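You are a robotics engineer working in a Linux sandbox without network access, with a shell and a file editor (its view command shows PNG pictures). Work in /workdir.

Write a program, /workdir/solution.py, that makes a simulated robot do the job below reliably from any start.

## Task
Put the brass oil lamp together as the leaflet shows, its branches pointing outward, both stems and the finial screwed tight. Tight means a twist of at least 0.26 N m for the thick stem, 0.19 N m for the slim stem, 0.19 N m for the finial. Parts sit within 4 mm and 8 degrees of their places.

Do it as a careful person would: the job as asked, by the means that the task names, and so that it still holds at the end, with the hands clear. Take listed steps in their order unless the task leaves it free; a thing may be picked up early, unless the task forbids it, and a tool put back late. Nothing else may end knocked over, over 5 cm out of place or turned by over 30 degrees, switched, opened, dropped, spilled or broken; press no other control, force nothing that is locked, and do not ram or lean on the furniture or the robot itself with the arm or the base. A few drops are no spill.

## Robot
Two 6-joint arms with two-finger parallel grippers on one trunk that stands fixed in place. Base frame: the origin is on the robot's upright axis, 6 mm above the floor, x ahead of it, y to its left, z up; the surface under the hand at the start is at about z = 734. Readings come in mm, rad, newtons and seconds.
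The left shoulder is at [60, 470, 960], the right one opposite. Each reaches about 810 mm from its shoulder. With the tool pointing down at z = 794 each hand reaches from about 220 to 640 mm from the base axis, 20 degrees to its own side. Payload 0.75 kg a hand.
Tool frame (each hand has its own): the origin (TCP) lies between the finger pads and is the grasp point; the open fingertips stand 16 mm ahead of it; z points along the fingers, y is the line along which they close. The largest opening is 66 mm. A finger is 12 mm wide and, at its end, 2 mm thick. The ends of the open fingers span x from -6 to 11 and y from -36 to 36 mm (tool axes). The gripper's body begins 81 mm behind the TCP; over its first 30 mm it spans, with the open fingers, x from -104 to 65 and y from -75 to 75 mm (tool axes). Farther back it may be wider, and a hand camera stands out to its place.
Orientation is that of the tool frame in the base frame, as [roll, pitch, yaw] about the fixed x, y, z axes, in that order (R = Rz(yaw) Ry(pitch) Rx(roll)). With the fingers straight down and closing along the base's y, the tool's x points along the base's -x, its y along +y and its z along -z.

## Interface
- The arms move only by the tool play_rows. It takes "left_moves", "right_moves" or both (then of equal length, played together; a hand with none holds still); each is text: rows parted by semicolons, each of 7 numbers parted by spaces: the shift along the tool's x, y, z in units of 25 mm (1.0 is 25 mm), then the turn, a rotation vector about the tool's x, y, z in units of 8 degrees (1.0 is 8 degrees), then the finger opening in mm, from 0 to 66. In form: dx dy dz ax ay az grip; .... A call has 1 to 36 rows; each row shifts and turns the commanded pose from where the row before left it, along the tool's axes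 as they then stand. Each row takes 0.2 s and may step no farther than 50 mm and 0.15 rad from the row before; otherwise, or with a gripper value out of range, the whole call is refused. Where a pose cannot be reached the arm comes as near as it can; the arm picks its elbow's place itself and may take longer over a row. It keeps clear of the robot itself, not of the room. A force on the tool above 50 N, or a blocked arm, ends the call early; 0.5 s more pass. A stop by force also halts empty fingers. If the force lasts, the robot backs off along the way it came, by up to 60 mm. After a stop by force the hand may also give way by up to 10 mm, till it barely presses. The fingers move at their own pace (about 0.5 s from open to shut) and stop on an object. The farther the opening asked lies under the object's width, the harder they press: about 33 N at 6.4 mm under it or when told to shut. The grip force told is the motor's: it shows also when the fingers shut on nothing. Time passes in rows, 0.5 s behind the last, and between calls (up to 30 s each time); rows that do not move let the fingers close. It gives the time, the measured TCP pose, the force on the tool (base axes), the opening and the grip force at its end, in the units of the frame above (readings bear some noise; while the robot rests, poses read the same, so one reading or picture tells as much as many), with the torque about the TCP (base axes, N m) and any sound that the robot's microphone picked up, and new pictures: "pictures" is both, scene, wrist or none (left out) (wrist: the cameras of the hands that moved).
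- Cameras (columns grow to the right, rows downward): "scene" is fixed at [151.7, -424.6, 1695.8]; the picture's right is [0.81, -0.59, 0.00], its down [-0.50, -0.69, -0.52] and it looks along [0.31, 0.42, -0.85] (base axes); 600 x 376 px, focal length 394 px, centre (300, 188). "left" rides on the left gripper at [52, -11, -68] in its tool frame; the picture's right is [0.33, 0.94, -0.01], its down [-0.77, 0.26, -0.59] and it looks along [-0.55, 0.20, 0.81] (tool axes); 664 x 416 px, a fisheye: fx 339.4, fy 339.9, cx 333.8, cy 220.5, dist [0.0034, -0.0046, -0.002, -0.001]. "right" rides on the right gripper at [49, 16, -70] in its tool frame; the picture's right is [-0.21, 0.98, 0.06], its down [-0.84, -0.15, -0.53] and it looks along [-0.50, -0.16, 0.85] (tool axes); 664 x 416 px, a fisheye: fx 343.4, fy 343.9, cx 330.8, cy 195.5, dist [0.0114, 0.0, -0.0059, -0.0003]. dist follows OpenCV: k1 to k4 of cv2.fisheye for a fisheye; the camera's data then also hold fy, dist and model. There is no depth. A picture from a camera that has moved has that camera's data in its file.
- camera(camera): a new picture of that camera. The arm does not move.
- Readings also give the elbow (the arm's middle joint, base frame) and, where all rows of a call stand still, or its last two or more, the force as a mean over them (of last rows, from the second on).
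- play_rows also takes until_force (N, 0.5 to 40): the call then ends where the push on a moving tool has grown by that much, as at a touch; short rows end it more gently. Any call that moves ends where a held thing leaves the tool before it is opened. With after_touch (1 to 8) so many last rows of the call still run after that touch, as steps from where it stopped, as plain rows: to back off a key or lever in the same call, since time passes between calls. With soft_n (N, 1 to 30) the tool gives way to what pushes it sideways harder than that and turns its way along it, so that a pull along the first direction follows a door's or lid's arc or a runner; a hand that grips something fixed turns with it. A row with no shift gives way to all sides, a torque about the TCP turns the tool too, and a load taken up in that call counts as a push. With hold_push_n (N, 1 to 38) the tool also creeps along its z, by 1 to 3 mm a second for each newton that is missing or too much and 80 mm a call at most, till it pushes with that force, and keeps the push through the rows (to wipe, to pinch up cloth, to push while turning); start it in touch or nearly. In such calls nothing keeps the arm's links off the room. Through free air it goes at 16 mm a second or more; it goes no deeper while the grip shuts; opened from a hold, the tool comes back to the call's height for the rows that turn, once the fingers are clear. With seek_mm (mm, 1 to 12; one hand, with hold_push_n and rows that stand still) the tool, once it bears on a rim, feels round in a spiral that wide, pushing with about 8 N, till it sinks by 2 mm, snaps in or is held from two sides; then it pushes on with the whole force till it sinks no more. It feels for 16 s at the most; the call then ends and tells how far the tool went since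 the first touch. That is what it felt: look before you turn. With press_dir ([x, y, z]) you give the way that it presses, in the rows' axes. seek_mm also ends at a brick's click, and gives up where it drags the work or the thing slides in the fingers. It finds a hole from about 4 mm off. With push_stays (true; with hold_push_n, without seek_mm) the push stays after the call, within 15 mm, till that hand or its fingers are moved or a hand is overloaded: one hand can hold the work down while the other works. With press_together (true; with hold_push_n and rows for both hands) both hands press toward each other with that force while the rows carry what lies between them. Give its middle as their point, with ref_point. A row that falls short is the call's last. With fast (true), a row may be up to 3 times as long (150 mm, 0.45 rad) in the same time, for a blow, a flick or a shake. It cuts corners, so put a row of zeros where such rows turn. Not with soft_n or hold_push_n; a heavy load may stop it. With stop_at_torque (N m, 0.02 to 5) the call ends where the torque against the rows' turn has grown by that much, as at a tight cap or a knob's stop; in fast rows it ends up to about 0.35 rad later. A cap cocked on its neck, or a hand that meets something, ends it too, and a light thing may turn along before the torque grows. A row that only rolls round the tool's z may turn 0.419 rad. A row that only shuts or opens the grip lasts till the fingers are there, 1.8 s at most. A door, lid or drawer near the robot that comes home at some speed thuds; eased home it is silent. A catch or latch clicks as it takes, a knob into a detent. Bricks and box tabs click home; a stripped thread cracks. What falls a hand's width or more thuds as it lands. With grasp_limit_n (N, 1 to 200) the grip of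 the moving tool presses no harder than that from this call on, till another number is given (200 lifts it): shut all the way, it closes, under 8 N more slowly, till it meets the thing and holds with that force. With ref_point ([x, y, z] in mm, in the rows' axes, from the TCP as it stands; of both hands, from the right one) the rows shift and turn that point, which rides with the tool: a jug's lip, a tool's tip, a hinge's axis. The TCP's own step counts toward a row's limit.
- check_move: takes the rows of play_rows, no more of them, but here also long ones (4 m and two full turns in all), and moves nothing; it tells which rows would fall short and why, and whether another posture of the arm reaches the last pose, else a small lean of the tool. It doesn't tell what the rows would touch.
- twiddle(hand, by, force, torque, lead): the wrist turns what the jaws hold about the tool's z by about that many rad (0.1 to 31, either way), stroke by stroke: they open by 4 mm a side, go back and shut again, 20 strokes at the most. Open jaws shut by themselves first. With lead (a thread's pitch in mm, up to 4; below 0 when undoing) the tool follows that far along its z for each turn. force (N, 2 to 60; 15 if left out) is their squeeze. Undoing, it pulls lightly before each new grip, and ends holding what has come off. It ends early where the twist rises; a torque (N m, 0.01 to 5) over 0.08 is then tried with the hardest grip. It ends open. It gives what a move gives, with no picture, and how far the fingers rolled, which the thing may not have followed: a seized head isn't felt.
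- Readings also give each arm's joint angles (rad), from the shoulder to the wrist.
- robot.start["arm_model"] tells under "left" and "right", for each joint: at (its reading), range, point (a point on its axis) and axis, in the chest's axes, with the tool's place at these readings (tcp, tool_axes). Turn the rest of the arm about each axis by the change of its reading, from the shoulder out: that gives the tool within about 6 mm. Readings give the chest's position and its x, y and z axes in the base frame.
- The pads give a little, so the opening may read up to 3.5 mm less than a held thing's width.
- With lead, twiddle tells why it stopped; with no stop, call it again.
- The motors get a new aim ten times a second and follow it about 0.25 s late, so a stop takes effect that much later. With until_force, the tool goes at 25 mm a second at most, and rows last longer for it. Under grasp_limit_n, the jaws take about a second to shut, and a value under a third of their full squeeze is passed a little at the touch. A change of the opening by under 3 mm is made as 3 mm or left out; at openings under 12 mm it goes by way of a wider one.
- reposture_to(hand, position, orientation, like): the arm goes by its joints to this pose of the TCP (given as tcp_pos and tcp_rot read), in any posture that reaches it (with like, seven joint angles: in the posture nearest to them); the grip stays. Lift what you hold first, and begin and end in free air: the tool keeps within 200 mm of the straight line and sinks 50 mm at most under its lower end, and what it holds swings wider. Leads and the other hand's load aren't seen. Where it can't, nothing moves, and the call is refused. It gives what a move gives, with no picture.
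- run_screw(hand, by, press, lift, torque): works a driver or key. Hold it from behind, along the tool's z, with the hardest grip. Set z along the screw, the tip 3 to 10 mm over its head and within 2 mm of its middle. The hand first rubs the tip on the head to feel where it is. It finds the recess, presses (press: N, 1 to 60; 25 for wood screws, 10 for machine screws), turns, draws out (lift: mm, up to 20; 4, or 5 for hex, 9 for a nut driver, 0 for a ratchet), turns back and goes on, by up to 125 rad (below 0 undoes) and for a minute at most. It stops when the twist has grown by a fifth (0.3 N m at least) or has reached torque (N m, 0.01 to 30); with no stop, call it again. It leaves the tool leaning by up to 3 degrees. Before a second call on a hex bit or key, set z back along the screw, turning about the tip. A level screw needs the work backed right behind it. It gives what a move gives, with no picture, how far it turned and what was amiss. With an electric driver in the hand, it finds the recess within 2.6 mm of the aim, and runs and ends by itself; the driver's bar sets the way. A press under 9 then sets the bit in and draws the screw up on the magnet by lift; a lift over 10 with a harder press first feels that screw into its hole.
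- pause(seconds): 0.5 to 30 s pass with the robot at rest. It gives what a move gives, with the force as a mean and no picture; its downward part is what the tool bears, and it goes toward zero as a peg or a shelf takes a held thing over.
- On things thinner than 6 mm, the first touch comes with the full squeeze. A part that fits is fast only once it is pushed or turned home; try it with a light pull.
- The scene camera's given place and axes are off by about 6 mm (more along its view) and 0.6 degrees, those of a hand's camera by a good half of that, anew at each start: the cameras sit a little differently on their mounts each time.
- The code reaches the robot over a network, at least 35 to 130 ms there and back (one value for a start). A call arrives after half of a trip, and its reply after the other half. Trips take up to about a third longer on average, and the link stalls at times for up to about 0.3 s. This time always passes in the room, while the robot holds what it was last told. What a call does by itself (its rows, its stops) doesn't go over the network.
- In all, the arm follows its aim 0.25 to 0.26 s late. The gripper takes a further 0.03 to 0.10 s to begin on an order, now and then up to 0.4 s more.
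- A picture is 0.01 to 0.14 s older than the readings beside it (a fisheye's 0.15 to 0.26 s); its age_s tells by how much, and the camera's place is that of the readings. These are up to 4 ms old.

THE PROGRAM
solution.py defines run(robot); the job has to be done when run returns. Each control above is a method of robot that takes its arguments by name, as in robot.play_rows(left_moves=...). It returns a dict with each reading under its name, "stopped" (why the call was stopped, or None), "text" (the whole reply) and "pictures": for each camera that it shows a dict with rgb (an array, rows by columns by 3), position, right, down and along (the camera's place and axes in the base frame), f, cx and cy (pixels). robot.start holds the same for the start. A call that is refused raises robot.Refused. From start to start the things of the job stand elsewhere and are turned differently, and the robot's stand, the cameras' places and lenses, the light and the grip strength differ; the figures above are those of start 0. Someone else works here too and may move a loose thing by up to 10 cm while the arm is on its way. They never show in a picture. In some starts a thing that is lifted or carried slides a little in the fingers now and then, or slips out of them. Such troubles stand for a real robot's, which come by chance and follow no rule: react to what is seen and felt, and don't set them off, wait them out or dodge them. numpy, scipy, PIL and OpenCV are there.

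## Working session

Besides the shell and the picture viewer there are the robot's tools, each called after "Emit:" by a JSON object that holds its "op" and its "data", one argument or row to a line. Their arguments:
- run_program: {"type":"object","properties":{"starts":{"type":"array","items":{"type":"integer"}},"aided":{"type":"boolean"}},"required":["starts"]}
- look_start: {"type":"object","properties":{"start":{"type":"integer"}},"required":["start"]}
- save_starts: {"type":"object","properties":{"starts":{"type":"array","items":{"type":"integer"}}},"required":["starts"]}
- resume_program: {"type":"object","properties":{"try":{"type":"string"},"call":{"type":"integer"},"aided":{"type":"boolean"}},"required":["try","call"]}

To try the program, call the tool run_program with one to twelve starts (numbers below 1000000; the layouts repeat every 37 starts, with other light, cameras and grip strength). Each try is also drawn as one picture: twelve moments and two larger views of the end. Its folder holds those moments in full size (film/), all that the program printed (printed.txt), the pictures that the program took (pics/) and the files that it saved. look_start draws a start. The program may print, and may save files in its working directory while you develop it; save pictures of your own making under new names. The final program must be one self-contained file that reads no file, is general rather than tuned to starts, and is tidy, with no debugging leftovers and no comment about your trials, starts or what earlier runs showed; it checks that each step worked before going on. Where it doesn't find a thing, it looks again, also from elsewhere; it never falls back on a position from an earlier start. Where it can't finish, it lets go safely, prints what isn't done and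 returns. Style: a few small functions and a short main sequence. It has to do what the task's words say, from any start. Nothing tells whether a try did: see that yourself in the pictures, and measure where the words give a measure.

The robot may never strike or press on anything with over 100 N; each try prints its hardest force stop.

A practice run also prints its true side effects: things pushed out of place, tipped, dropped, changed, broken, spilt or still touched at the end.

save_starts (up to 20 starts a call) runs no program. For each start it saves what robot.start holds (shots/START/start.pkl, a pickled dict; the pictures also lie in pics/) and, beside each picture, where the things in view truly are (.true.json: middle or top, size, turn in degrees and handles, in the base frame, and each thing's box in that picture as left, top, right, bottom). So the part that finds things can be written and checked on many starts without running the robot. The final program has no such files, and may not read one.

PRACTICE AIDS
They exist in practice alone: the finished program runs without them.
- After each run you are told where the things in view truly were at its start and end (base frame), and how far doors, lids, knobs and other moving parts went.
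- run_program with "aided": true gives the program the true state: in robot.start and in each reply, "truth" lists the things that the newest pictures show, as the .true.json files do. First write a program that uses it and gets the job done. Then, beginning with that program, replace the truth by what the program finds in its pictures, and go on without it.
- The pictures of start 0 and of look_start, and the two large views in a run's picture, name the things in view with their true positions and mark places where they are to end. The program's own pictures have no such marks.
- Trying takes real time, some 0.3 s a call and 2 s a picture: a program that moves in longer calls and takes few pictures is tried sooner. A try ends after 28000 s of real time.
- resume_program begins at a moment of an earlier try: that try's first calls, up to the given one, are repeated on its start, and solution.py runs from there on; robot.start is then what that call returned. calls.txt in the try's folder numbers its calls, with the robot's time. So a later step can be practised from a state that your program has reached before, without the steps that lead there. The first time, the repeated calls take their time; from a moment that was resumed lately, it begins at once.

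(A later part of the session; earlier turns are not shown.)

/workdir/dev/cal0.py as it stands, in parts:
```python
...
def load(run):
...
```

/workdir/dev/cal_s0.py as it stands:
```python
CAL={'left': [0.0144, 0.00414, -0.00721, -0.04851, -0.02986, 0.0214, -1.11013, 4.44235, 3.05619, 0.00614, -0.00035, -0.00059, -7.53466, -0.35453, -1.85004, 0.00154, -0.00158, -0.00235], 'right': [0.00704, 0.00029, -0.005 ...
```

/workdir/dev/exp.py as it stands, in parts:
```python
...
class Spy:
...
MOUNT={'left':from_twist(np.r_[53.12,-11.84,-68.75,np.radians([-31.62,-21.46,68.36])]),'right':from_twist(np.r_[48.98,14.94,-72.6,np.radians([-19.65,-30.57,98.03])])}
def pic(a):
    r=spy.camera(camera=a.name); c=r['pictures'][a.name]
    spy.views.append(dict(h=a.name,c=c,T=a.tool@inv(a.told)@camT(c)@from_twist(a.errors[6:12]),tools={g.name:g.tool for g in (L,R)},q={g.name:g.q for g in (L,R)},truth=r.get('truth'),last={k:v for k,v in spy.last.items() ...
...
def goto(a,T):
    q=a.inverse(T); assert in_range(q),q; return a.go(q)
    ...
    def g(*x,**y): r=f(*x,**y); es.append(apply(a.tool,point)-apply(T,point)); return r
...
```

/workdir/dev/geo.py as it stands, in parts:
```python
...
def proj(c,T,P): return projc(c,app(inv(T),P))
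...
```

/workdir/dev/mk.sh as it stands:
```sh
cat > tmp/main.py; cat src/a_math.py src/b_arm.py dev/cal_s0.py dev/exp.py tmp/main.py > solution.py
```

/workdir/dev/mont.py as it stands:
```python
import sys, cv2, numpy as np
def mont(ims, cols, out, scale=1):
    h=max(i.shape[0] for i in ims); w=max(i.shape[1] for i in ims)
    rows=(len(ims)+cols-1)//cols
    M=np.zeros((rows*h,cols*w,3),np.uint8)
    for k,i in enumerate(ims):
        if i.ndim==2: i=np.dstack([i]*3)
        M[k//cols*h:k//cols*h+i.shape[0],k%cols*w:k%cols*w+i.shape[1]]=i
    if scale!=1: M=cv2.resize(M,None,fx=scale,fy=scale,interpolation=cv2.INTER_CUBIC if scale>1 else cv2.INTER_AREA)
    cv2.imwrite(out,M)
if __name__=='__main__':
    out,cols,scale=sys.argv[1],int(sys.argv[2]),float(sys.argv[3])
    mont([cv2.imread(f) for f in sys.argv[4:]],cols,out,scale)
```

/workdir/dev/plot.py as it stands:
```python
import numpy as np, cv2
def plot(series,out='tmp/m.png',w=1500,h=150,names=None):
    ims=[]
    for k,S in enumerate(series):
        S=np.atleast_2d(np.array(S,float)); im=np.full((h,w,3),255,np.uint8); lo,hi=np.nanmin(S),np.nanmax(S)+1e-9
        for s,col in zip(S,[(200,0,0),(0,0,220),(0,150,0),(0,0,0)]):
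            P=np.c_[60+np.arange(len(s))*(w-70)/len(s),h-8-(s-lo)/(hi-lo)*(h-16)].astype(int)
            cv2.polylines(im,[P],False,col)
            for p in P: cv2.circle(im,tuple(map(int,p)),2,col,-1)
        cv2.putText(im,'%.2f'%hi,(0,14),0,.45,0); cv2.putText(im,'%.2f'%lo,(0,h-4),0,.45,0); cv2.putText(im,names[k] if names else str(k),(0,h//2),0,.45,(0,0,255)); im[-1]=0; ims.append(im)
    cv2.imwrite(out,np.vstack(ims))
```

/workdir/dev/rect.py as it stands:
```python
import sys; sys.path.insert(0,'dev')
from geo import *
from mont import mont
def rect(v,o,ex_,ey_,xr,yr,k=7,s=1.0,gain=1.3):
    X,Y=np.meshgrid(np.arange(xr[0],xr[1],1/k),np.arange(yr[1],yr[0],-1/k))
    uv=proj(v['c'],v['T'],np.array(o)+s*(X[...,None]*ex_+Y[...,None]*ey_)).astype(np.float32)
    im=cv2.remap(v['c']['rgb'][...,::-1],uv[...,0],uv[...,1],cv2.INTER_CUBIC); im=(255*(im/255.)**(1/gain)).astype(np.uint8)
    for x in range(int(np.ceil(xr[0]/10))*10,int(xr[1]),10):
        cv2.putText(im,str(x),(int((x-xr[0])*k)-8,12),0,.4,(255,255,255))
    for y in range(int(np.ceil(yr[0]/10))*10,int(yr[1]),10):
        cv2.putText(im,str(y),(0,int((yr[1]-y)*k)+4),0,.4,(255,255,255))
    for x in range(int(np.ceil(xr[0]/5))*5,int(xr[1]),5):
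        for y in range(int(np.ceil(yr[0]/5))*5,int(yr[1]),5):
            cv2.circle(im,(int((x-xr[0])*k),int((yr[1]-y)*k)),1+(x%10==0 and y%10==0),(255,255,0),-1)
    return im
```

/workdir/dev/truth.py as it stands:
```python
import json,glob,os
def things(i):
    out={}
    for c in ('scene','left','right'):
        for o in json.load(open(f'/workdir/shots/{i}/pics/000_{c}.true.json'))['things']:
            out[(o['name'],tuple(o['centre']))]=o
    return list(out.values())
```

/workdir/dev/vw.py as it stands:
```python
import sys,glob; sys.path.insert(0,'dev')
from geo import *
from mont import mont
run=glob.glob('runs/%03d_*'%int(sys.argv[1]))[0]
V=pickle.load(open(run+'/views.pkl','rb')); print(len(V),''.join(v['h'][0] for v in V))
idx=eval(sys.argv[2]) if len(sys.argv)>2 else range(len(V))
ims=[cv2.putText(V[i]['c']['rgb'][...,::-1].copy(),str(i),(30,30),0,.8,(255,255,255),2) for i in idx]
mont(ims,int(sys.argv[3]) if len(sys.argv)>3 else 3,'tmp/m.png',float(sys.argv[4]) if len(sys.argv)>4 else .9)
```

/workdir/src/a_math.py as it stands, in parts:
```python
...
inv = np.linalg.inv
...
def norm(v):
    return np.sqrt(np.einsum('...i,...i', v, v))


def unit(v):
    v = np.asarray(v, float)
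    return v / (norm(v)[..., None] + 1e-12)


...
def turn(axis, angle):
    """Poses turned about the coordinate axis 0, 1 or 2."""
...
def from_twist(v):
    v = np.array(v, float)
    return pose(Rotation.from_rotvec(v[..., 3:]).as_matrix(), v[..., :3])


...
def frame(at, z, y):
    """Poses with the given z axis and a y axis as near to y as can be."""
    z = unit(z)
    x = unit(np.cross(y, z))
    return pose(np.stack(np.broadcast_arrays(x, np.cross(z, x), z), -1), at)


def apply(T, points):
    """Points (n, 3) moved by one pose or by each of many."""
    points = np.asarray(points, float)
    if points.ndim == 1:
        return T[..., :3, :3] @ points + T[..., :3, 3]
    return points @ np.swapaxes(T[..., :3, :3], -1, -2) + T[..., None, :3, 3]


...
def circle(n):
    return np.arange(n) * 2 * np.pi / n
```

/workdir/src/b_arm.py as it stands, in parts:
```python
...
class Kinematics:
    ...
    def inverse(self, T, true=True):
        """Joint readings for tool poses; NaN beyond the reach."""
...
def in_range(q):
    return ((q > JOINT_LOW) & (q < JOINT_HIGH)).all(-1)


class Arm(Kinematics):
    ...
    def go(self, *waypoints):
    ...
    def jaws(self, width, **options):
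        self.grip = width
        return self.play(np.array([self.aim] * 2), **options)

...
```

Emit:
{"op": "resume_program", "data": {
  "try": "015_start0",
  "call": 203,
  "aided": true
}}

```text
start 0: the program ran to its end; ended at 299 s after 32 calls; force stops 0; side effects: lamp low is still touched; picture: runs/018_start0/film.png
truly, at the start (base frame, mm): lamp foot middle [482.0, 23.0, 766.0], turned -68.0 degrees; drip dish middle [561.0, 451.0, 757.0], turned 36.0 degrees; lamp hub middle [417.0, 498.0, 759.0], turned -95.0 degrees; spouted oil dish middle [569.0, 333.0, 757.0], turned -70.0 degrees; lamp branch middle [359.0, -287.0, 752.0], turned 5.0 degrees; oil cup middle [357.0, -231.0, 763.0], turned -176.0 degrees; lamp branch middle [484.0, -286.0, 753.0], turned -79.0 degrees; oil cup middle [448.0, -210.0, 763.0], turned 23.0 degrees; lamp branch middle [498.0, -422.0, 741.0], turned 178.0 degrees; oil cup middle [522.0, -144.0, 763.0], turned 25.0 degrees; lamp branch middle [584.0, -301.0, 753.0], turned 83.0 degrees; oil cup middle [587.0, -180.0, 763.0], turned -43.0 degrees; thick stem middle [298.0, 405.0, 765.0], turned 165.0 degrees; slim stem middle [439.0, 349.0, 760.0], turned 37.0 degrees; finial middle [397.0, 276.0, 758.0], turned -60.0 degrees; stem board middle [439.0, 381.0, 746.0], turned -92.0 degrees
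truly, at the end (base frame, mm): lamp foot middle [382.0, 79.0, 766.0], turned -138.0 degrees; drip dish middle [382.0, 79.0, 780.0], turned -99.0 degrees; lamp hub middle [417.0, 498.0, 759.0], turned -95.0 degrees; spouted oil dish middle [569.0, 333.0, 757.0], turned -70.0 degrees; lamp branch middle [359.0, -287.0, 752.0], turned 5.0 degrees; oil cup middle [357.0, -231.0, 763.0], turned -176.0 degrees; lamp branch middle [484.0, -286.0, 753.0], turned -79.0 degrees; oil cup middle [448.0, -210.0, 763.0], turned 23.0 degrees; lamp branch middle [498.0, -422.0, 741.0], turned 178.0 degrees; oil cup middle [522.0, -144.0, 763.0], turned 25.0 degrees; lamp branch middle [584.0, -301.0, 753.0], turned 83.0 degrees; oil cup middle [587.0, -180.0, 763.0], turned -43.0 degrees; thick stem middle [382.0, 79.0, 835.0], turned 105.0 degrees; finial middle [397.0, 276.0, 758.0], turned -60.0 degrees; branch board middle [498.0, -249.0, 755.0], turned -85.0 degrees; stem board middle [439.0, 381.0, 746.0], turned -92.0 degrees
 l [380.58  54.84 826.73] z [-0.01 -0.02 -1.  ] q5 -2.702 F [-3.4, 2.6, -0.9] M [0.03, 0.12, 0.11] w 65.9 0.0 t 254.2
    lamp foot [377.0, 55.0, 766.0] 111.0 0 [734.0, 798.0]
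 l [382.17  54.75 827.14] z [-0.01 -0.02 -1.  ] q5 2.685 F [0.7, -0.7, -1.2] M [0.07, 0.01, -0.08] w 65.9 0.1 t 257.9
open ['-0.11', '-0.07', '-0.09']
0 -0.37 -0.41 -0.41
 l [375.47  53.45 827.43] z [-0.02 -0.02 -1.  ] q5 1.499 F [2.6, -3.5, -0.3] M [0.29, 0.17, 0.4] w 37.1 33.1 t 270.8
    lamp foot [378.0, 53.0, 766.0] 60.0 0 [734.0, 798.0]
    thick stem [378.0, 53.0, 835.0] -52.0 0 [789.0, 880.0]
5 -0.41 -0.43 -0.41
 l [371.18  57.71 827.32] z [-0.04  0.   -1.  ] q5 0.595 F [-5.0, 5.3, 0.9] M [0.41, -0.11, 0.4] w 36.7 32.7 t 277.9
    lamp foot [374.0, 56.0, 766.0] 9.0 0 [734.0, 798.0]
    thick stem [374.0, 56.0, 835.0] -104.0 0 [789.0, 880.0]
10 -0.48 -0.50 -0.46
 l [371.82  63.87 827.  ] z [-0.03  0.02 -1.  ] q5 -0.300 F [1.9, -2.1, 6.5] M [0.53, -0.58, 0.43] w 37.1 32.9 t 285.1
    lamp foot [373.0, 61.0, 766.0] -42.0 0 [734.0, 798.0]
    thick stem [373.0, 61.0, 835.0] -155.0 0 [789.0, 880.0]
20 -0.58 -0.58 -0.50
 l [378.28  72.97 827.13] z [-0.02  0.03 -1.  ] q5 -1.197 F [1.6, 0.0, 12.3] M [-0.26, -1.07, 0.47] w 37.1 33.1 t 292.2
    lamp foot [378.0, 70.0, 766.0] -91.0 0 [734.0, 798.0]
    thick stem [378.0, 70.0, 835.0] 155.0 0 [789.0, 880.0]
30 -0.60 -0.65 -0.59
 l [383.89  79.92 826.39] z [-0.02  0.03 -1.  ] q5 -2.085 F [2.1, -1.1, 19.8] M [-0.37, -0.34, 0.59] w 37.1 33.4 t 299.4
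    lamp foot [382.0, 79.0, 766.0] -138.0 0 [734.0, 798.0]
    thick stem [382.0, 79.0, 835.0] 105.0 0 [789.0, 880.0]
```

```bash
cd /workdir
cat >> dev/exp.py <<'E'
def look(a,at,d,dist,low_=790):
    Ts=frame(np.array(at)-dist*unit(d),d,[.3,1,.1])@turn(2,circle(32))@turn(0,-.3)@inv(MOUNT[a.name]@from_twist(a.errors[6:12])); q=a.inverse(Ts)
    low=apply(Ts,[[0,36,16],[0,-36,16],[65,75,-81],[65,-75,-81],[-104,30,-81],[-104,-30,-81],[0,0,-260]])[...,2].min(-1)
    c=np.where(in_range(q)&(low>low_),np.abs(q-a.q).sum(-1),99)
    if c.min()==99: print('no view',at,d); return
    a.go(q[c.argmin()]); pic(a)
E
sh dev/mk.sh <<'E'
def main():
    T=frame([400,-130,900],-Z,Y); goto(R,T); print(R.q)
    look(L,[400,-130,990],[0,-1,-.05],330)
    for a in (-90,-180,90):
        goto(R,T@turn(2,np.radians(a))); pic(L)
    R.jaws(8); pic(L)
    look(L,[400,-130,930],[0,-1,0],215)
    R.jaws(66); pic(L)
    goto(R,T); pic(L)
    goto(R,frame([380,-400,950],-Z,Y)); goto(L,frame([400,300,950],-Z,Y))
    for d,k in (([0,0,-1],150),([1,.3,-.6],160),([.2,1,-.45],190)): look(L,[569,333,757],d,k,785)
    goto(L,frame([400,400,950],-Z,Y))
    for d,k in (([0,0,-1],140),([.5,1,-.5],150),([1,-.2,-.3],160)): look(R,[522,-144,763],d,k,790)
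    goto(R,frame([380,-400,950],-Z,Y))
    for at,d,k in (([484,-300,750],[0,0,-1],260),([484,-286,750],[0,0,-1],150),([498,-422,741],[0,0,-1],150),([498,-400,741],[.1,1,-.5],180),([498,-422,741],[1,0,-.5],170)): look(R,at,d,k,785)
E
```

```text
(no output)
```

Emit:
{"op": "run_program", "data": {
  "starts": [0],
  "aided": true
}}

```text
start 0: the program ran to its end; ended at 87 s after 42 calls; force stops 1, the hardest at 60 N; side effects: none; picture: runs/019_start0/film.png
truly, at the start (base frame, mm): lamp foot middle [482.0, 23.0, 766.0], turned -68.0 degrees; drip dish middle [561.0, 451.0, 757.0], turned 36.0 degrees; lamp hub middle [417.0, 498.0, 759.0], turned -95.0 degrees; spouted oil dish middle [569.0, 333.0, 757.0], turned -70.0 degrees; lamp branch middle [359.0, -287.0, 752.0], turned 5.0 degrees; oil cup middle [357.0, -231.0, 763.0], turned -176.0 degrees; lamp branch middle [484.0, -286.0, 753.0], turned -79.0 degrees; oil cup middle [448.0, -210.0, 763.0], turned 23.0 degrees; lamp branch middle [498.0, -422.0, 741.0], turned 178.0 degrees; oil cup middle [522.0, -144.0, 763.0], turned 25.0 degrees; lamp branch middle [584.0, -301.0, 753.0], turned 83.0 degrees; oil cup middle [587.0, -180.0, 763.0], turned -43.0 degrees; thick stem middle [298.0, 405.0, 765.0], turned 165.0 degrees; slim stem middle [439.0, 349.0, 760.0], turned 37.0 degrees; finial middle [397.0, 276.0, 758.0], turned -60.0 degrees; stem board middle [439.0, 381.0, 746.0], turned -92.0 degrees
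truly, at the end (base frame, mm): lamp foot middle [482.0, 23.0, 766.0], turned -68.0 degrees; drip dish middle [561.0, 451.0, 757.0], turned 36.0 degrees; lamp hub middle [417.0, 498.0, 759.0], turned -95.0 degrees; spouted oil dish middle [569.0, 333.0, 757.0], turned -70.0 degrees; lamp branch middle [307.0, -328.0, 752.0], turned 7.0 degrees; oil cup middle [303.0, -272.0, 763.0], turned -174.0 degrees; lamp branch middle [432.0, -322.0, 753.0], turned -76.0 degrees; oil cup middle [368.0, -235.0, 763.0], turned 43.0 degrees; lamp branch middle [497.0, -438.0, 741.0], turned 179.0 degrees; oil cup middle [464.0, -178.0, 763.0], turned 27.0 degrees; lamp branch middle [532.0, -333.0, 753.0], turned 85.0 degrees; oil cup middle [531.0, -212.0, 763.0], turned -41.0 degrees; thick stem middle [298.0, 405.0, 765.0], turned 165.0 degrees; slim stem middle [439.0, 349.0, 760.0], turned 37.0 degrees; finial middle [397.0, 276.0, 758.0], turned -60.0 degrees; branch board middle [444.0, -284.0, 755.0], turned -83.0 degrees
[0.77 0.5  1.39 0.03 1.27 0.75]
STOP stopped in row 18 (right hand): the force on the tool passed its limit at 60 N (the readings are from after the stop); the commanded pose is now the measured one
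no view [498, -422, 741] [1, 0, -0.5]
```

```bash
cd /workdir && python3 - <<'E'
import sys; sys.path.insert(0,'dev')
from rect import *
V=pickle.load(open('runs/019_start0/views.pkl','rb')); print(len(V))
def rect2(v,o,ex_,ey_,xr,yr,k,step=20):
    X,Y=np.meshgrid(np.arange(xr[0],xr[1],1/k),np.arange(yr[1],yr[0],-1/k))
    uv=proj(v['c'],v['T'],np.array(o)+(X[...,None]*ex_+Y[...,None]*ey_)).astype(np.float32)
    im=cv2.remap(v['c']['rgb'][...,::-1],uv[...,0],uv[...,1],cv2.INTER_CUBIC); im=(255*(im/255.)**.55).astype(np.uint8)
    for x in range(xr[0],xr[1],step):
        cv2.putText(im,str(x),(int((x-xr[0])*k)-12,12),0,.35,(0,0,255))
        for y in range(yr[0],yr[1],step): cv2.circle(im,(int((x-xr[0])*k),int((yr[1]-y)*k)),1,(0,0,255),-1)
    for y in range(yr[0],yr[1],step): cv2.putText(im,str(y),(0,int((yr[1]-y)*k)+4),0,.35,(0,0,255))
    return im
ims=[]
for i,ax in ((0,0),(1,1),(3,1)):
    T=V[i]['tools']['right']; ims.append(rect2(V[i],T[:3,3],T[:3,ax],-T[:3,2],(-140,140),(-20,260),2))
for i,ax in ((7,0),(6,1),(5,1)):
    T=V[i]['tools']['right']; ims.append(rect2(V[i],T[:3,3],T[:3,ax],-T[:3,2],(-80,80),(-30,130),3.5,10))
mont(ims,3,'tmp/m.png')
E
```

```text
18
```

View /workdir/tmp/m.png

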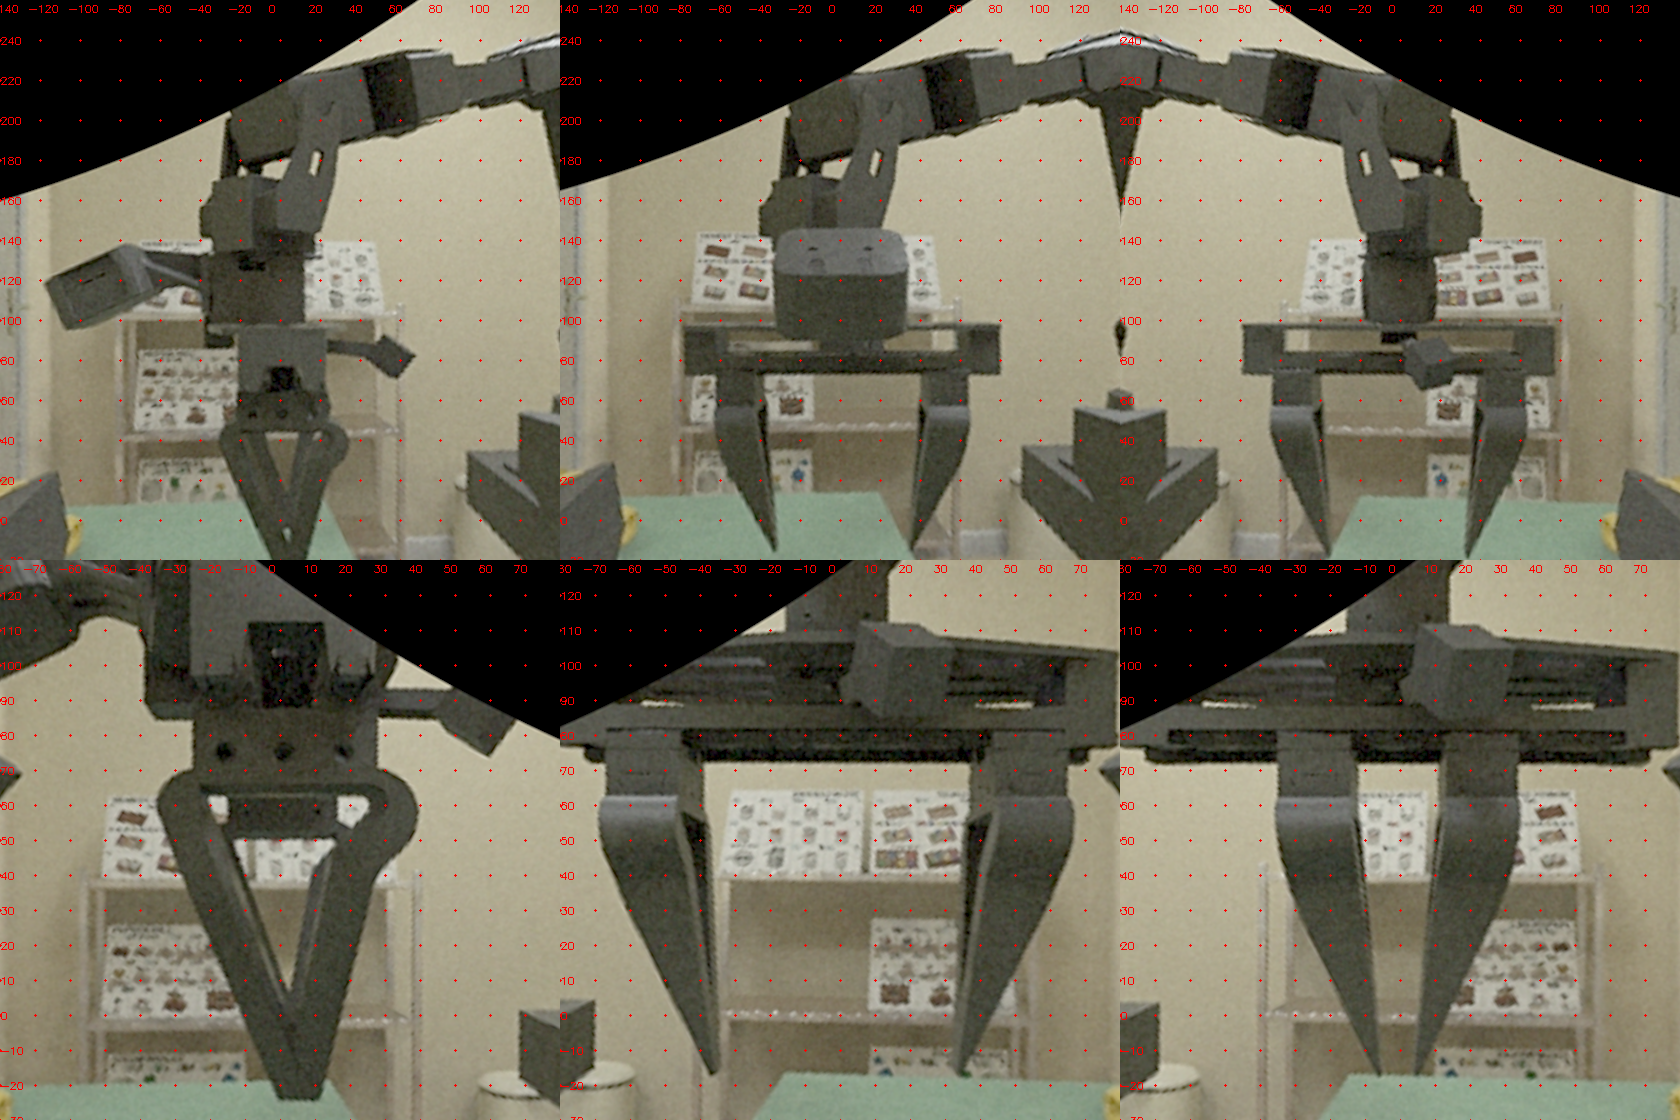

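```bash
cd /workdir
python3 dev/vw.py 19 "range(8,18)" 4 .65
```

```text
18 lllllllllllrrrrrrr
```

View /workdir/tmp/m.png

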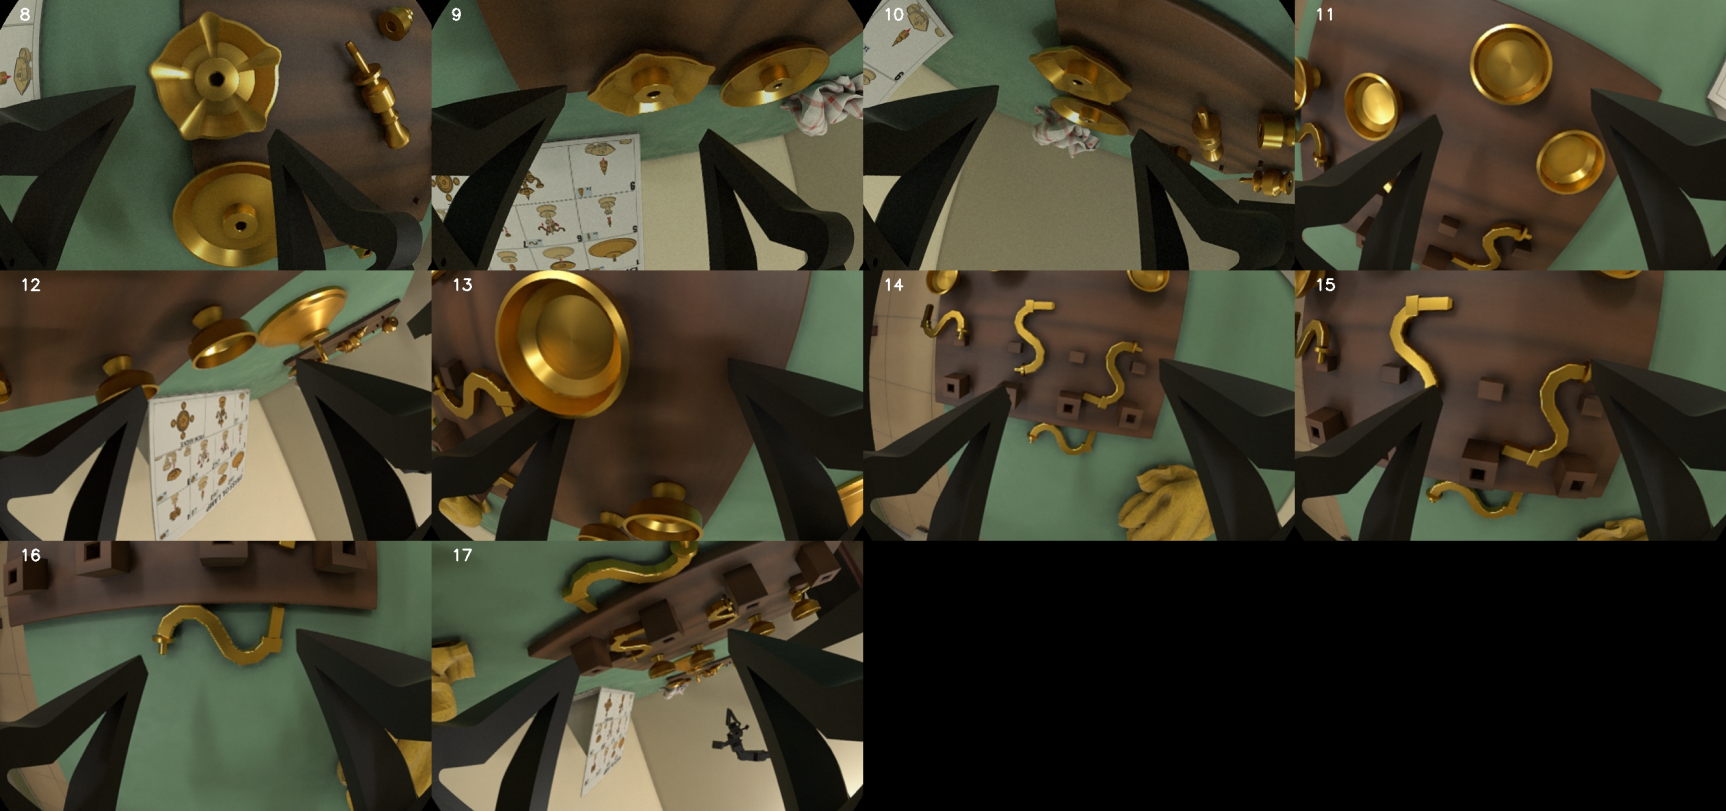

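```bash
cd /workdir && python3 - <<'E'
import sys; sys.path.insert(0,'dev')
from truth import things
import numpy as np
for i in range(25):
    T=things(i); g=lambda n:[o for o in T if n in o['name']]
    l=g('leaflet')[0]; a=np.radians(l['yaw']+90); R=np.array([[np.cos(a),np.sin(a)],[-np.sin(a),np.cos(a)]])
    if i==0: print(l); print(g('board'))
    best=[]
    for o in T:
        if any(k in o['name'] for k in('leaflet','board','shirt','cloth','towel')) or 'size' not in o: continue
        p=R@(np.array(o['centre'][:2])-l['centre'][:2]); d=np.linalg.norm(np.maximum(np.abs(p)-[l['size'][1]/2,l['size'][0]/2],0)); best.append((round(d),o['name']))
    b=g('stem board')[0]; c=g('branch board')[0]
    print(i,l['centre'],l['yaw'],l['size'],sorted(best)[:2],'| boards',b['centre'][:2],b['yaw'],c['centre'][:2],c['yaw'])
E
cat dev/cal2.py dev/cal1.py dev/cal0.py
```

```text
from cal0 import *
V,A0,W1=pickle.load(open('tmp/V2.pkl','rb'))
src=open('dev/cal1.py').read(); exec(src[src.index('Z=734'):src.index('def camera')])
for v in V:
    v['uv']=v['uv'][~v['brass']]
    j,ok=assoc(v,W1,v['Tt']); r=(v['ray']*normals(W1,v['Tt'])[0][j]).sum(1)*340; ok&=np.abs(r)<1
    v['uv']=v['uv'][ok]; v['j']=j[ok]
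    F=frames(v['h'],v['q']); ms=[(1,app(F[1],[20,0,200]),.8),(2,app(F[2],[0,0,120]),.4),(3,app(F[3],[0,0,50]),.4),(4,app(F[4],[0,0,50]),.2),(5,app(F[5],[-10,0,-100]),.6)]
    ax=[F[k][:3,1] if k in(1,2,4) else F[k][:3,2]*SIDE[v['h']] for k in range(6)]
    v['tau']=np.array([sum(np.cross(p-F[k][:3,3],[0,0,-9.8e-3*m])@ax[k] for l,p,m in ms if l>=k) for k in range(6)])
G=dict(off=[.05]*6,mount=[3]*3+[.006]*3,intr=[.02,.02,4,4],k=[.01],base=[10]*3+[.02]*3,gain=[.03]*6,sin=[.03]*12,grav=[.02]*6,back=[.01]*6,link=[3,3,3,.01,.01,.01]*5,sin2=[.01]*12)
def camera(v,a,d):
    q=v['q']+a['off']
    if 'gain' in a: q=q+a['gain']*(v['q']-[0,.3,1.7,0,1.2,0])
    if 'sin' in a: q=q+a['sin'][:6]*np.sin(v['q'])+a['sin'][6:]*np.cos(v['q'])
    if 'sin2' in a: q=q+a['sin2'][:6]*np.sin(2*v['q'])+a['sin2'][6:]*np.cos(2*v['q'])
    if 'grav' in a: q=q+a['grav']*v['tau']
    if 'back' in a: q=q+a['back']*np.sign(v['dq'])
    if 'link' in a:
        F=frames(v['h'],q); T=F[0]
        for k in range(5): T=T@ex(a['link'][6*k:6*k+6])@inv(F[k])@F[k+1]
    else: T=fk(v['h'],q)
    T=T@ex(d)@inv(v['tool'])@v['T']@ex(a['mount'])
    if 'base' in a:
        S=pose(np.eye(3),[60,-470*SIDE[v['h']],960]); T=S@ex(a['base'])@inv(S)@T
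    c=dict(v['c'])
    if 'intr' in a: c['f']*=1+a['intr'][0]; c['fy']*=1+a['intr'][1]; c['cx']+=a['intr'][2]; c['cy']+=a['intr'][3]
    if 'k' in a: c['dist']=c['dist']+[a['k'][0],0,0,0]
    return T,c
def fit(names,sd=(.01,1e-5),show=False):
    sA=np.concatenate([G[k] for k in names]); m=len(sA); cut=np.cumsum([len(G[k]) for k in names])[:-1]
    W0=np.array([439,381,np.radians(-2),498,-249,np.radians(5),620,40,np.radians(5),314,283,760,1500,13.]); W=W1.copy(); sW=np.array([.3,.3,.01,.3,.3,.01,100,100,.1,5,5,100,100,1])
    A={h:np.r_[A0[h],np.zeros(m-12)] for h in SIDE}; D=np.zeros((len(V),6))
    for it in range(4):
        n=14+2*m+6*len(V); x=np.r_[W-W0,A['left'],A['right'],D.ravel()]; s=np.r_[sW,sA,sA,np.tile(np.repeat(sd,3),len(V))]
        H=np.diag(1/s**2); g=x/s**2; rs=[]
        for i,v in enumerate(V):
            def f(p):
                T,c=camera(v,dict(zip(names,np.split(p[14:-6],cut))),p[-6:]); return (rays(c,v['uv'])*normals(p[:14],T)[0][v['j']]).sum(1)*c['f']
            p=np.r_[W,A[v['h']],D[i]]; r=f(p)
            if it in(0,2): v['J']=np.array([(f(p+e)-r)/1e-5 for e in np.eye(len(p))*1e-5]).T
            J=v['J']; idx=np.r_[:14,np.arange(m)+14+m*(v['h']=='right'),np.arange(6)+14+2*m+6*i]
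            H[np.ix_(idx,idx)]+=J.T@J*2; g[idx]+=J.T@r*2; rs+=list(r)
        dx=-np.linalg.solve(H,g); W+=dx[:14]; A['left']+=dx[14:14+m]; A['right']+=dx[14+m:14+2*m]; D+=dx[14+2*m:].reshape(-1,6)
    print(names,'rms %.3f'%np.sqrt(np.mean(np.square(rs))),W[[9,10,13]],'D',D.std(0)*[1,1,1,57,57,57])
    if show:
      sg=np.sqrt(np.diag(inv(H)))
      for hi,h in enumerate(SIDE):
        for k,a,e in zip(names,np.split(A[h],cut),np.split(sg[14+hi*m:14+hi*m+m],cut)): sc=np.where(np.array(G[k])<1,1000,1); print('   ',h,k,(a*sc).round(1),'+-',(e*sc).round(1))
    return A,D
if __name__=='__main__':
    b=['off','mount']
    for e in ([],['intr'],['base'],['gain'],['sin'],['grav'],['back'],['intr','base'],['intr','sin'],['intr','sin','base'],['intr','sin','grav','back'],['intr','base','grav','back']): fit(b+e)
    fit(b+['intr','base','sin','grav','back'],show=True)
from cal0 import *
V=pickle.load(open('tmp/V.pkl','rb'))
for v in V: v['ray']=rays(v['c'],v['uv']+float(sys.argv[1]))[~v['brass']]
Z=734.
def segs(W,C):
    S=[]
    for k in range(3):
        x,y,a=W[3*k:3*k+3]; sx,sy=W[9:11] if k<2 else W[11:13]
        R=rz(a)[:2,:2]; cs=np.array([[1,-1],[1,1],[-1,1],[-1,-1],[1,-1]])*[sx/2,sy/2]@R.T+[x,y]
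        for i in range(4):
            n=(cs[i]+cs[i+1])/2-[x,y]; z=Z if k==2 or (C[:2]-cs[i])@n>0 else Z+W[13]
            S.append([[*cs[i],z],[*cs[i+1],z]])
    return np.array(S)
def normals(W,T):
    S=app(inv(T),segs(W,T[:3,3])); return unit(np.cross(S[:,0],S[:,1])),unit(S)
def assoc(v,W,T):
    N,S=normals(W,T); d=v['ray']@N.T
    ins=(v['ray']@np.cross(N,S[:,0]).T>0.01)&(v['ray']@np.cross(S[:,1],N).T>0.01)
    d=np.where(ins,np.abs(d),9); j=d.argmin(1); return j,d.min(1)<1
def camera(v,A,d): return fk(v['h'],v['q']+A[:6]+d)@inv(v['tool'])@v['T']@ex(A[6:])
W=np.array([439,381,np.radians(-2),498,-249,np.radians(5),620,40,np.radians(5),314,283,760,1500,13.])
W0=W.copy(); sW=np.array([.3,.3,.01,.3,.3,.01,100,100,.1,1,1,100,100,1])
A={h:np.zeros(12) for h in SIDE}; sA=np.r_[[.05]*6,[3]*3,[.006]*3]
D=np.zeros((len(V),6))
for it,(sig,sd) in enumerate([(25,1e-4)]*4+[(12,1e-4)]*4+[(8,.002)]*3+[(4,.005)]*4+[(2,.01)]*4+[(1,.02)]*4+[(.6,.02)]*3):
    n=14+24+6*len(V); H=np.zeros((n,n)); g=np.zeros(n); rs=[]
    x=np.r_[W-W0,A['left'],A['right'],D.ravel()]; s=np.r_[sW,sA,sA,[sd]*D.size]
    H+=np.diag(1/s**2); g+=x/s**2
    for i,v in enumerate(V):
        a=A[v['h']]; j,ok=assoc(v,W,camera(v,a,D[i]))
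        f=lambda p:normals(p[:14],camera(v,p[14:26],p[26:]))[0]*340
        p=np.r_[W,a,D[i]]; N=f(p); r=(v['ray']*N[j]).sum(1)
        J=np.array([(v['ray']*((f(p+e)-N)/1e-5)[j]).sum(1) for e in np.eye(32)*1e-5]).T
        w=ok/(1+(r/sig)**2)**2/max(sig,1)**2*.5
        idx=np.r_[:14,np.arange(12)+14+12*(v['h']=='right'),np.arange(6)+38+6*i]
        H[np.ix_(idx,idx)]+=J.T@(J*w[:,None]); g[idx]+=J.T@(w*r); rs+=list(r[ok]); v['H']=(J.T@(J*w[:,None]))[26:,26:]
        v['n']=(np.abs(r[ok])<1).sum()
    dx=-np.linalg.solve(H,g); W+=dx[:14]; A['left']+=dx[14:26]; A['right']+=dx[26:38]; D+=dx[38:].reshape(-1,6)
    if it%4==3: print(it,sig,np.median(np.abs(rs)),np.mean(np.abs(rs)<1))
print(W)
np.set_printoptions(precision=1)
for h in SIDE: print(h,A[h][:6]*1000,A[h][6:9],A[h][9:]*1000)
for i,v in enumerate(V):
    v['Tt']=camera(v,A[v['h']],D[i]); v['D']=D[i]
    if i<20 or 37<=i<57: print(v['h'][0],v['n'],v['q'],np.sign(v['dq']).astype(int),D[i]*1000,np.sqrt(np.diag(inv(v['H']+np.eye(6)/.02**2))).round(3)*1000)
pickle.dump((V,A,W),open('tmp/V2.pkl','wb'))
import sys,json; sys.path.insert(0,'dev')
from geo import *
from mont import mont
from scipy import ndimage as ndi
from scipy.optimize import least_squares
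exec(open('dev/kin.py').read())
def load(run):
    L=pickle.load(open(run+'/log.pkl','rb')); V=[]
    for h in ('left','right'):
        prev=None
        for n,k,r,c in L[1:]:
            if h in r.get('pictures',{}):
                p=r['pictures'][h]; q=ik(h,tcp(r,h))
                V.append(dict(h=h,c=p,T=camT(p),tool=tcp(r,h),q=q,dq=q-prev if prev is not None else q*0,cmd=c[h])); prev=q
    return V
def samp(im,uv): 
    return np.stack([ndi.map_coordinates(im[...,k],[uv[...,1],uv[...,0]],order=1,mode='nearest') for k in range(im.shape[2])],-1)
def edges(v,free):
    im=cv2.GaussianBlur(v['c']['rgb'].astype(np.float32),(0,0),1.0)
    g=(im[...,1]-im[...,0])/(im[...,1]+im[...,0]+10)
    m=(g>0.07).astype(np.uint8); m=cv2.morphologyEx(m,cv2.MORPH_OPEN,np.ones((5,5)))
    P=np.concatenate([c[:,0] for c in cv2.findContours(m,cv2.RETR_LIST,cv2.CHAIN_APPROX_NONE)[0] if len(c)>80])[::3]
    P=P[free[P[:,1],P[:,0]]]
    s=cv2.GaussianBlur(m.astype(np.float32),(0,0),3); gy,gx=np.gradient(s)
    N=-unit(np.c_[gx[P[:,1],P[:,0]],gy[P[:,1],P[:,0]]]+1e-9)
    t=np.arange(-4,6.01,.25); C=samp(im,P[:,None]+t[:,None]*N[:,None])
    G=(C[...,1]-C[...,0])/(C[...,1]+C[...,0]+10); D=C[...,1]-C[...,0]
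    ok=(G[:,0]>.09)&(G[:,-1]<-.02)&(C[:,-1].sum(-1)>40)
    d=-(D[:,2:]-D[:,:-2]); w=np.maximum(d-d.max(1,keepdims=True)*.6,0); x=(w*t[1:-1]).sum(1)/(w.sum(1)+1e-9)
    o=C[:,-1]; brass=(o[:,1]-o[:,2])/(o[:,1]+o[:,2]+10)>.33
    return (P+x[:,None]*N)[ok],brass[ok]
def prep(V):
    for h in ('left','right'):
        st=np.array([v['c']['rgb'].max(-1) for v in V if v['h']==h])
        free=ndi.binary_erosion(np.percentile(st,80,axis=0)>75,iterations=6)
        for v in V:
            if v['h']==h: v['uv'],v['brass']=edges(v,free); v['ray']=rays(v['c'],v['uv']+.5); v['free']=free
def top(V,key,out):
    im=np.zeros((1000,1900,3),np.uint8)
    for v in V:
        T=v[key]; d=v['ray']@T[:3,:3].T; P=T[:3,3]+d*((740-T[2,3])/d[:,2:])
        for p in P[d[:,2]<0]:
            if 100<p[0]<1100 and abs(p[1])<950: im[int(1099-p[0]),int(949-p[1])]=(0,255,255) if v['h']=='left' else (255,160,60)
    cv2.imwrite(out,im)
if __name__=='__main__':
    V=load(sys.argv[1]); prep(V); top(V,'T','tmp/m.png'); pickle.dump(V,open('tmp/V.pkl','wb'))Traceback (most recent call last):
  File "<stdin>", line 6, in <module>
IndexError: list index out of range
```

```bash
cd /workdir && python3 - <<'E'
import sys; sys.path.insert(0,'dev')
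from truth import things
import numpy as np
first=1
for i in range(25):
    T=things(i); g=lambda n:[o for o in T if n in o['name']]
    bs=[(o['name'][:2],o['centre'][:2],o['yaw']) for o in g('board')]
    if not g('leaflet'): print(i,bs); continue
    l=g('leaflet')[0]; a=np.radians(l['yaw']+90); R=np.array([[np.cos(a),np.sin(a)],[-np.sin(a),np.cos(a)]])
    if first: print(l); print(g('board')); first=0
    best=[]
    for o in T:
        if any(k in o['name'] for k in('leaflet','board','shirt','cloth','towel')) or 'size' not in o: continue
        p=R@(np.array(o['centre'][:2])-l['centre'][:2]); d=np.linalg.norm(np.maximum(np.abs(p)-[85,l['size'][0]/2],0)); best.append((round(d),o['name']))
    print(i,l['centre'],l['yaw'],l['size'],sorted(best)[:1],bs)
E
```

```text
0 [('st', [439.0, 381.0], -92.0)]
1 [('st', [501.0, 277.0], -97.0)]
2 [('br', [445.0, -329.0], -107.0)]
3 [('st', [510.0, 354.0], -99.0)]
4 [('st', [483.0, -287.0], -85.0)]
5 [('br', [433.0, 332.0], 101.0)]
6 [('st', [529.0, 301.0], -96.0)]
7 [('st', [460.0, 342.0], -81.0)]
8 [('st', [489.0, 331.0], -76.0)]
9 [('br', [521.0, -428.0], -84.0)]
10 [('br', [491.0, -277.0], -76.0)]
11 [('st', [479.0, 318.0], -89.0)]
12 [('st', [475.0, 342.0], -92.0)]
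13 [('br', [492.0, -345.0], -97.0)]
14 [('br', [539.0, -179.0], -85.0)]
15 [('br', [475.0, -171.0], -80.0)]
16 [('br', [539.0, -358.0], -104.0)]
17 [('st', [532.0, 343.0], -105.0)]
18 [('br', [423.0, -468.0], -92.0)]
19 [('st', [539.0, 362.0], -98.0)]
20 [('br', [529.0, -392.0], -87.0)]
21 [('br', [440.0, -354.0], -93.0)]
22 [('br', [477.0, -396.0], -95.0)]
23 [('br', [456.0, -420.0], -95.0)]
24 [('st', [487.0, 233.0], -88.0)]
```

```bash
cd /workdir && python3 - <<'E'
import sys; sys.path.insert(0,'dev')
from geo import *
from mont import mont
from truth import things
ims=[]
for i in range(25):
    T=things(i); g=lambda n:[o for o in T if n in o['name']][0]['size']
    print('%.3f/%.3f/%.3f'%(max(g('board'))/300,g('foot')[0]/130,g('slim')[2]/97),end=' ')
    s=pickle.load(open(f'shots/{i}/start.pkl','rb'))
    for h in ('left','right'):
        im=cv2.GaussianBlur(s['pictures'][h]['rgb'].astype(np.float32),(0,0),.8); R,G,B=im.transpose(2,0,1)
        y=(G-B)/(G+B+8); r=(R-G)/(R+G+8); ok=im.max(-1)>45
        u=np.clip((r[ok]+.4)*190,0,189).astype(int); v=np.clip((.9-y[ok])*190,0,227).astype(int)
        H=np.zeros((228,190)); np.add.at(H,(v,u),1); C=np.zeros((228,190,3)); np.add.at(C,(v,u),im[ok][:,::-1])
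        C=C/(C.max(-1,keepdims=True)+1e-9)*np.clip(np.log1p(H)/5,0,1)[...,None]*255; C=C.astype(np.uint8)
        for yy in (0,.3): C[int((.9-yy)*190),::3]=200
        C[::3,76]=200; C[:,0]=90; C[0]=90
        ims.append(cv2.putText(C,f'{i}{h[0]}',(3,14),0,.45,(255,255,255)))
mont(ims,10,'tmp/m.png',.9)
E
```

```text
1.047/1.046/1.052 1.063/1.062/1.062 0.970/0.969/0.969 1.050/1.054/1.052 1.030/1.031/1.031 1.053/1.054/1.052 1.003/1.000/1.000 1.007/1.008/1.010 0.953/0.954/0.959 1.010/1.008/1.010 0.963/0.962/0.969 1.063/1.062/1.062 0.943/0.946/0.938 0.987/0.985/0.990 1.047/1.046/1.041 1.063/1.062/1.062 0.947/0.946/0.948 0.980/0.977/0.979 1.023/1.023/1.021 1.023/1.023/1.021 0.990/0.992/0.990 1.010/1.008/1.010 0.930/0.931/0.928 0.987/0.985/0.990 0.977/0.977/0.979 
```

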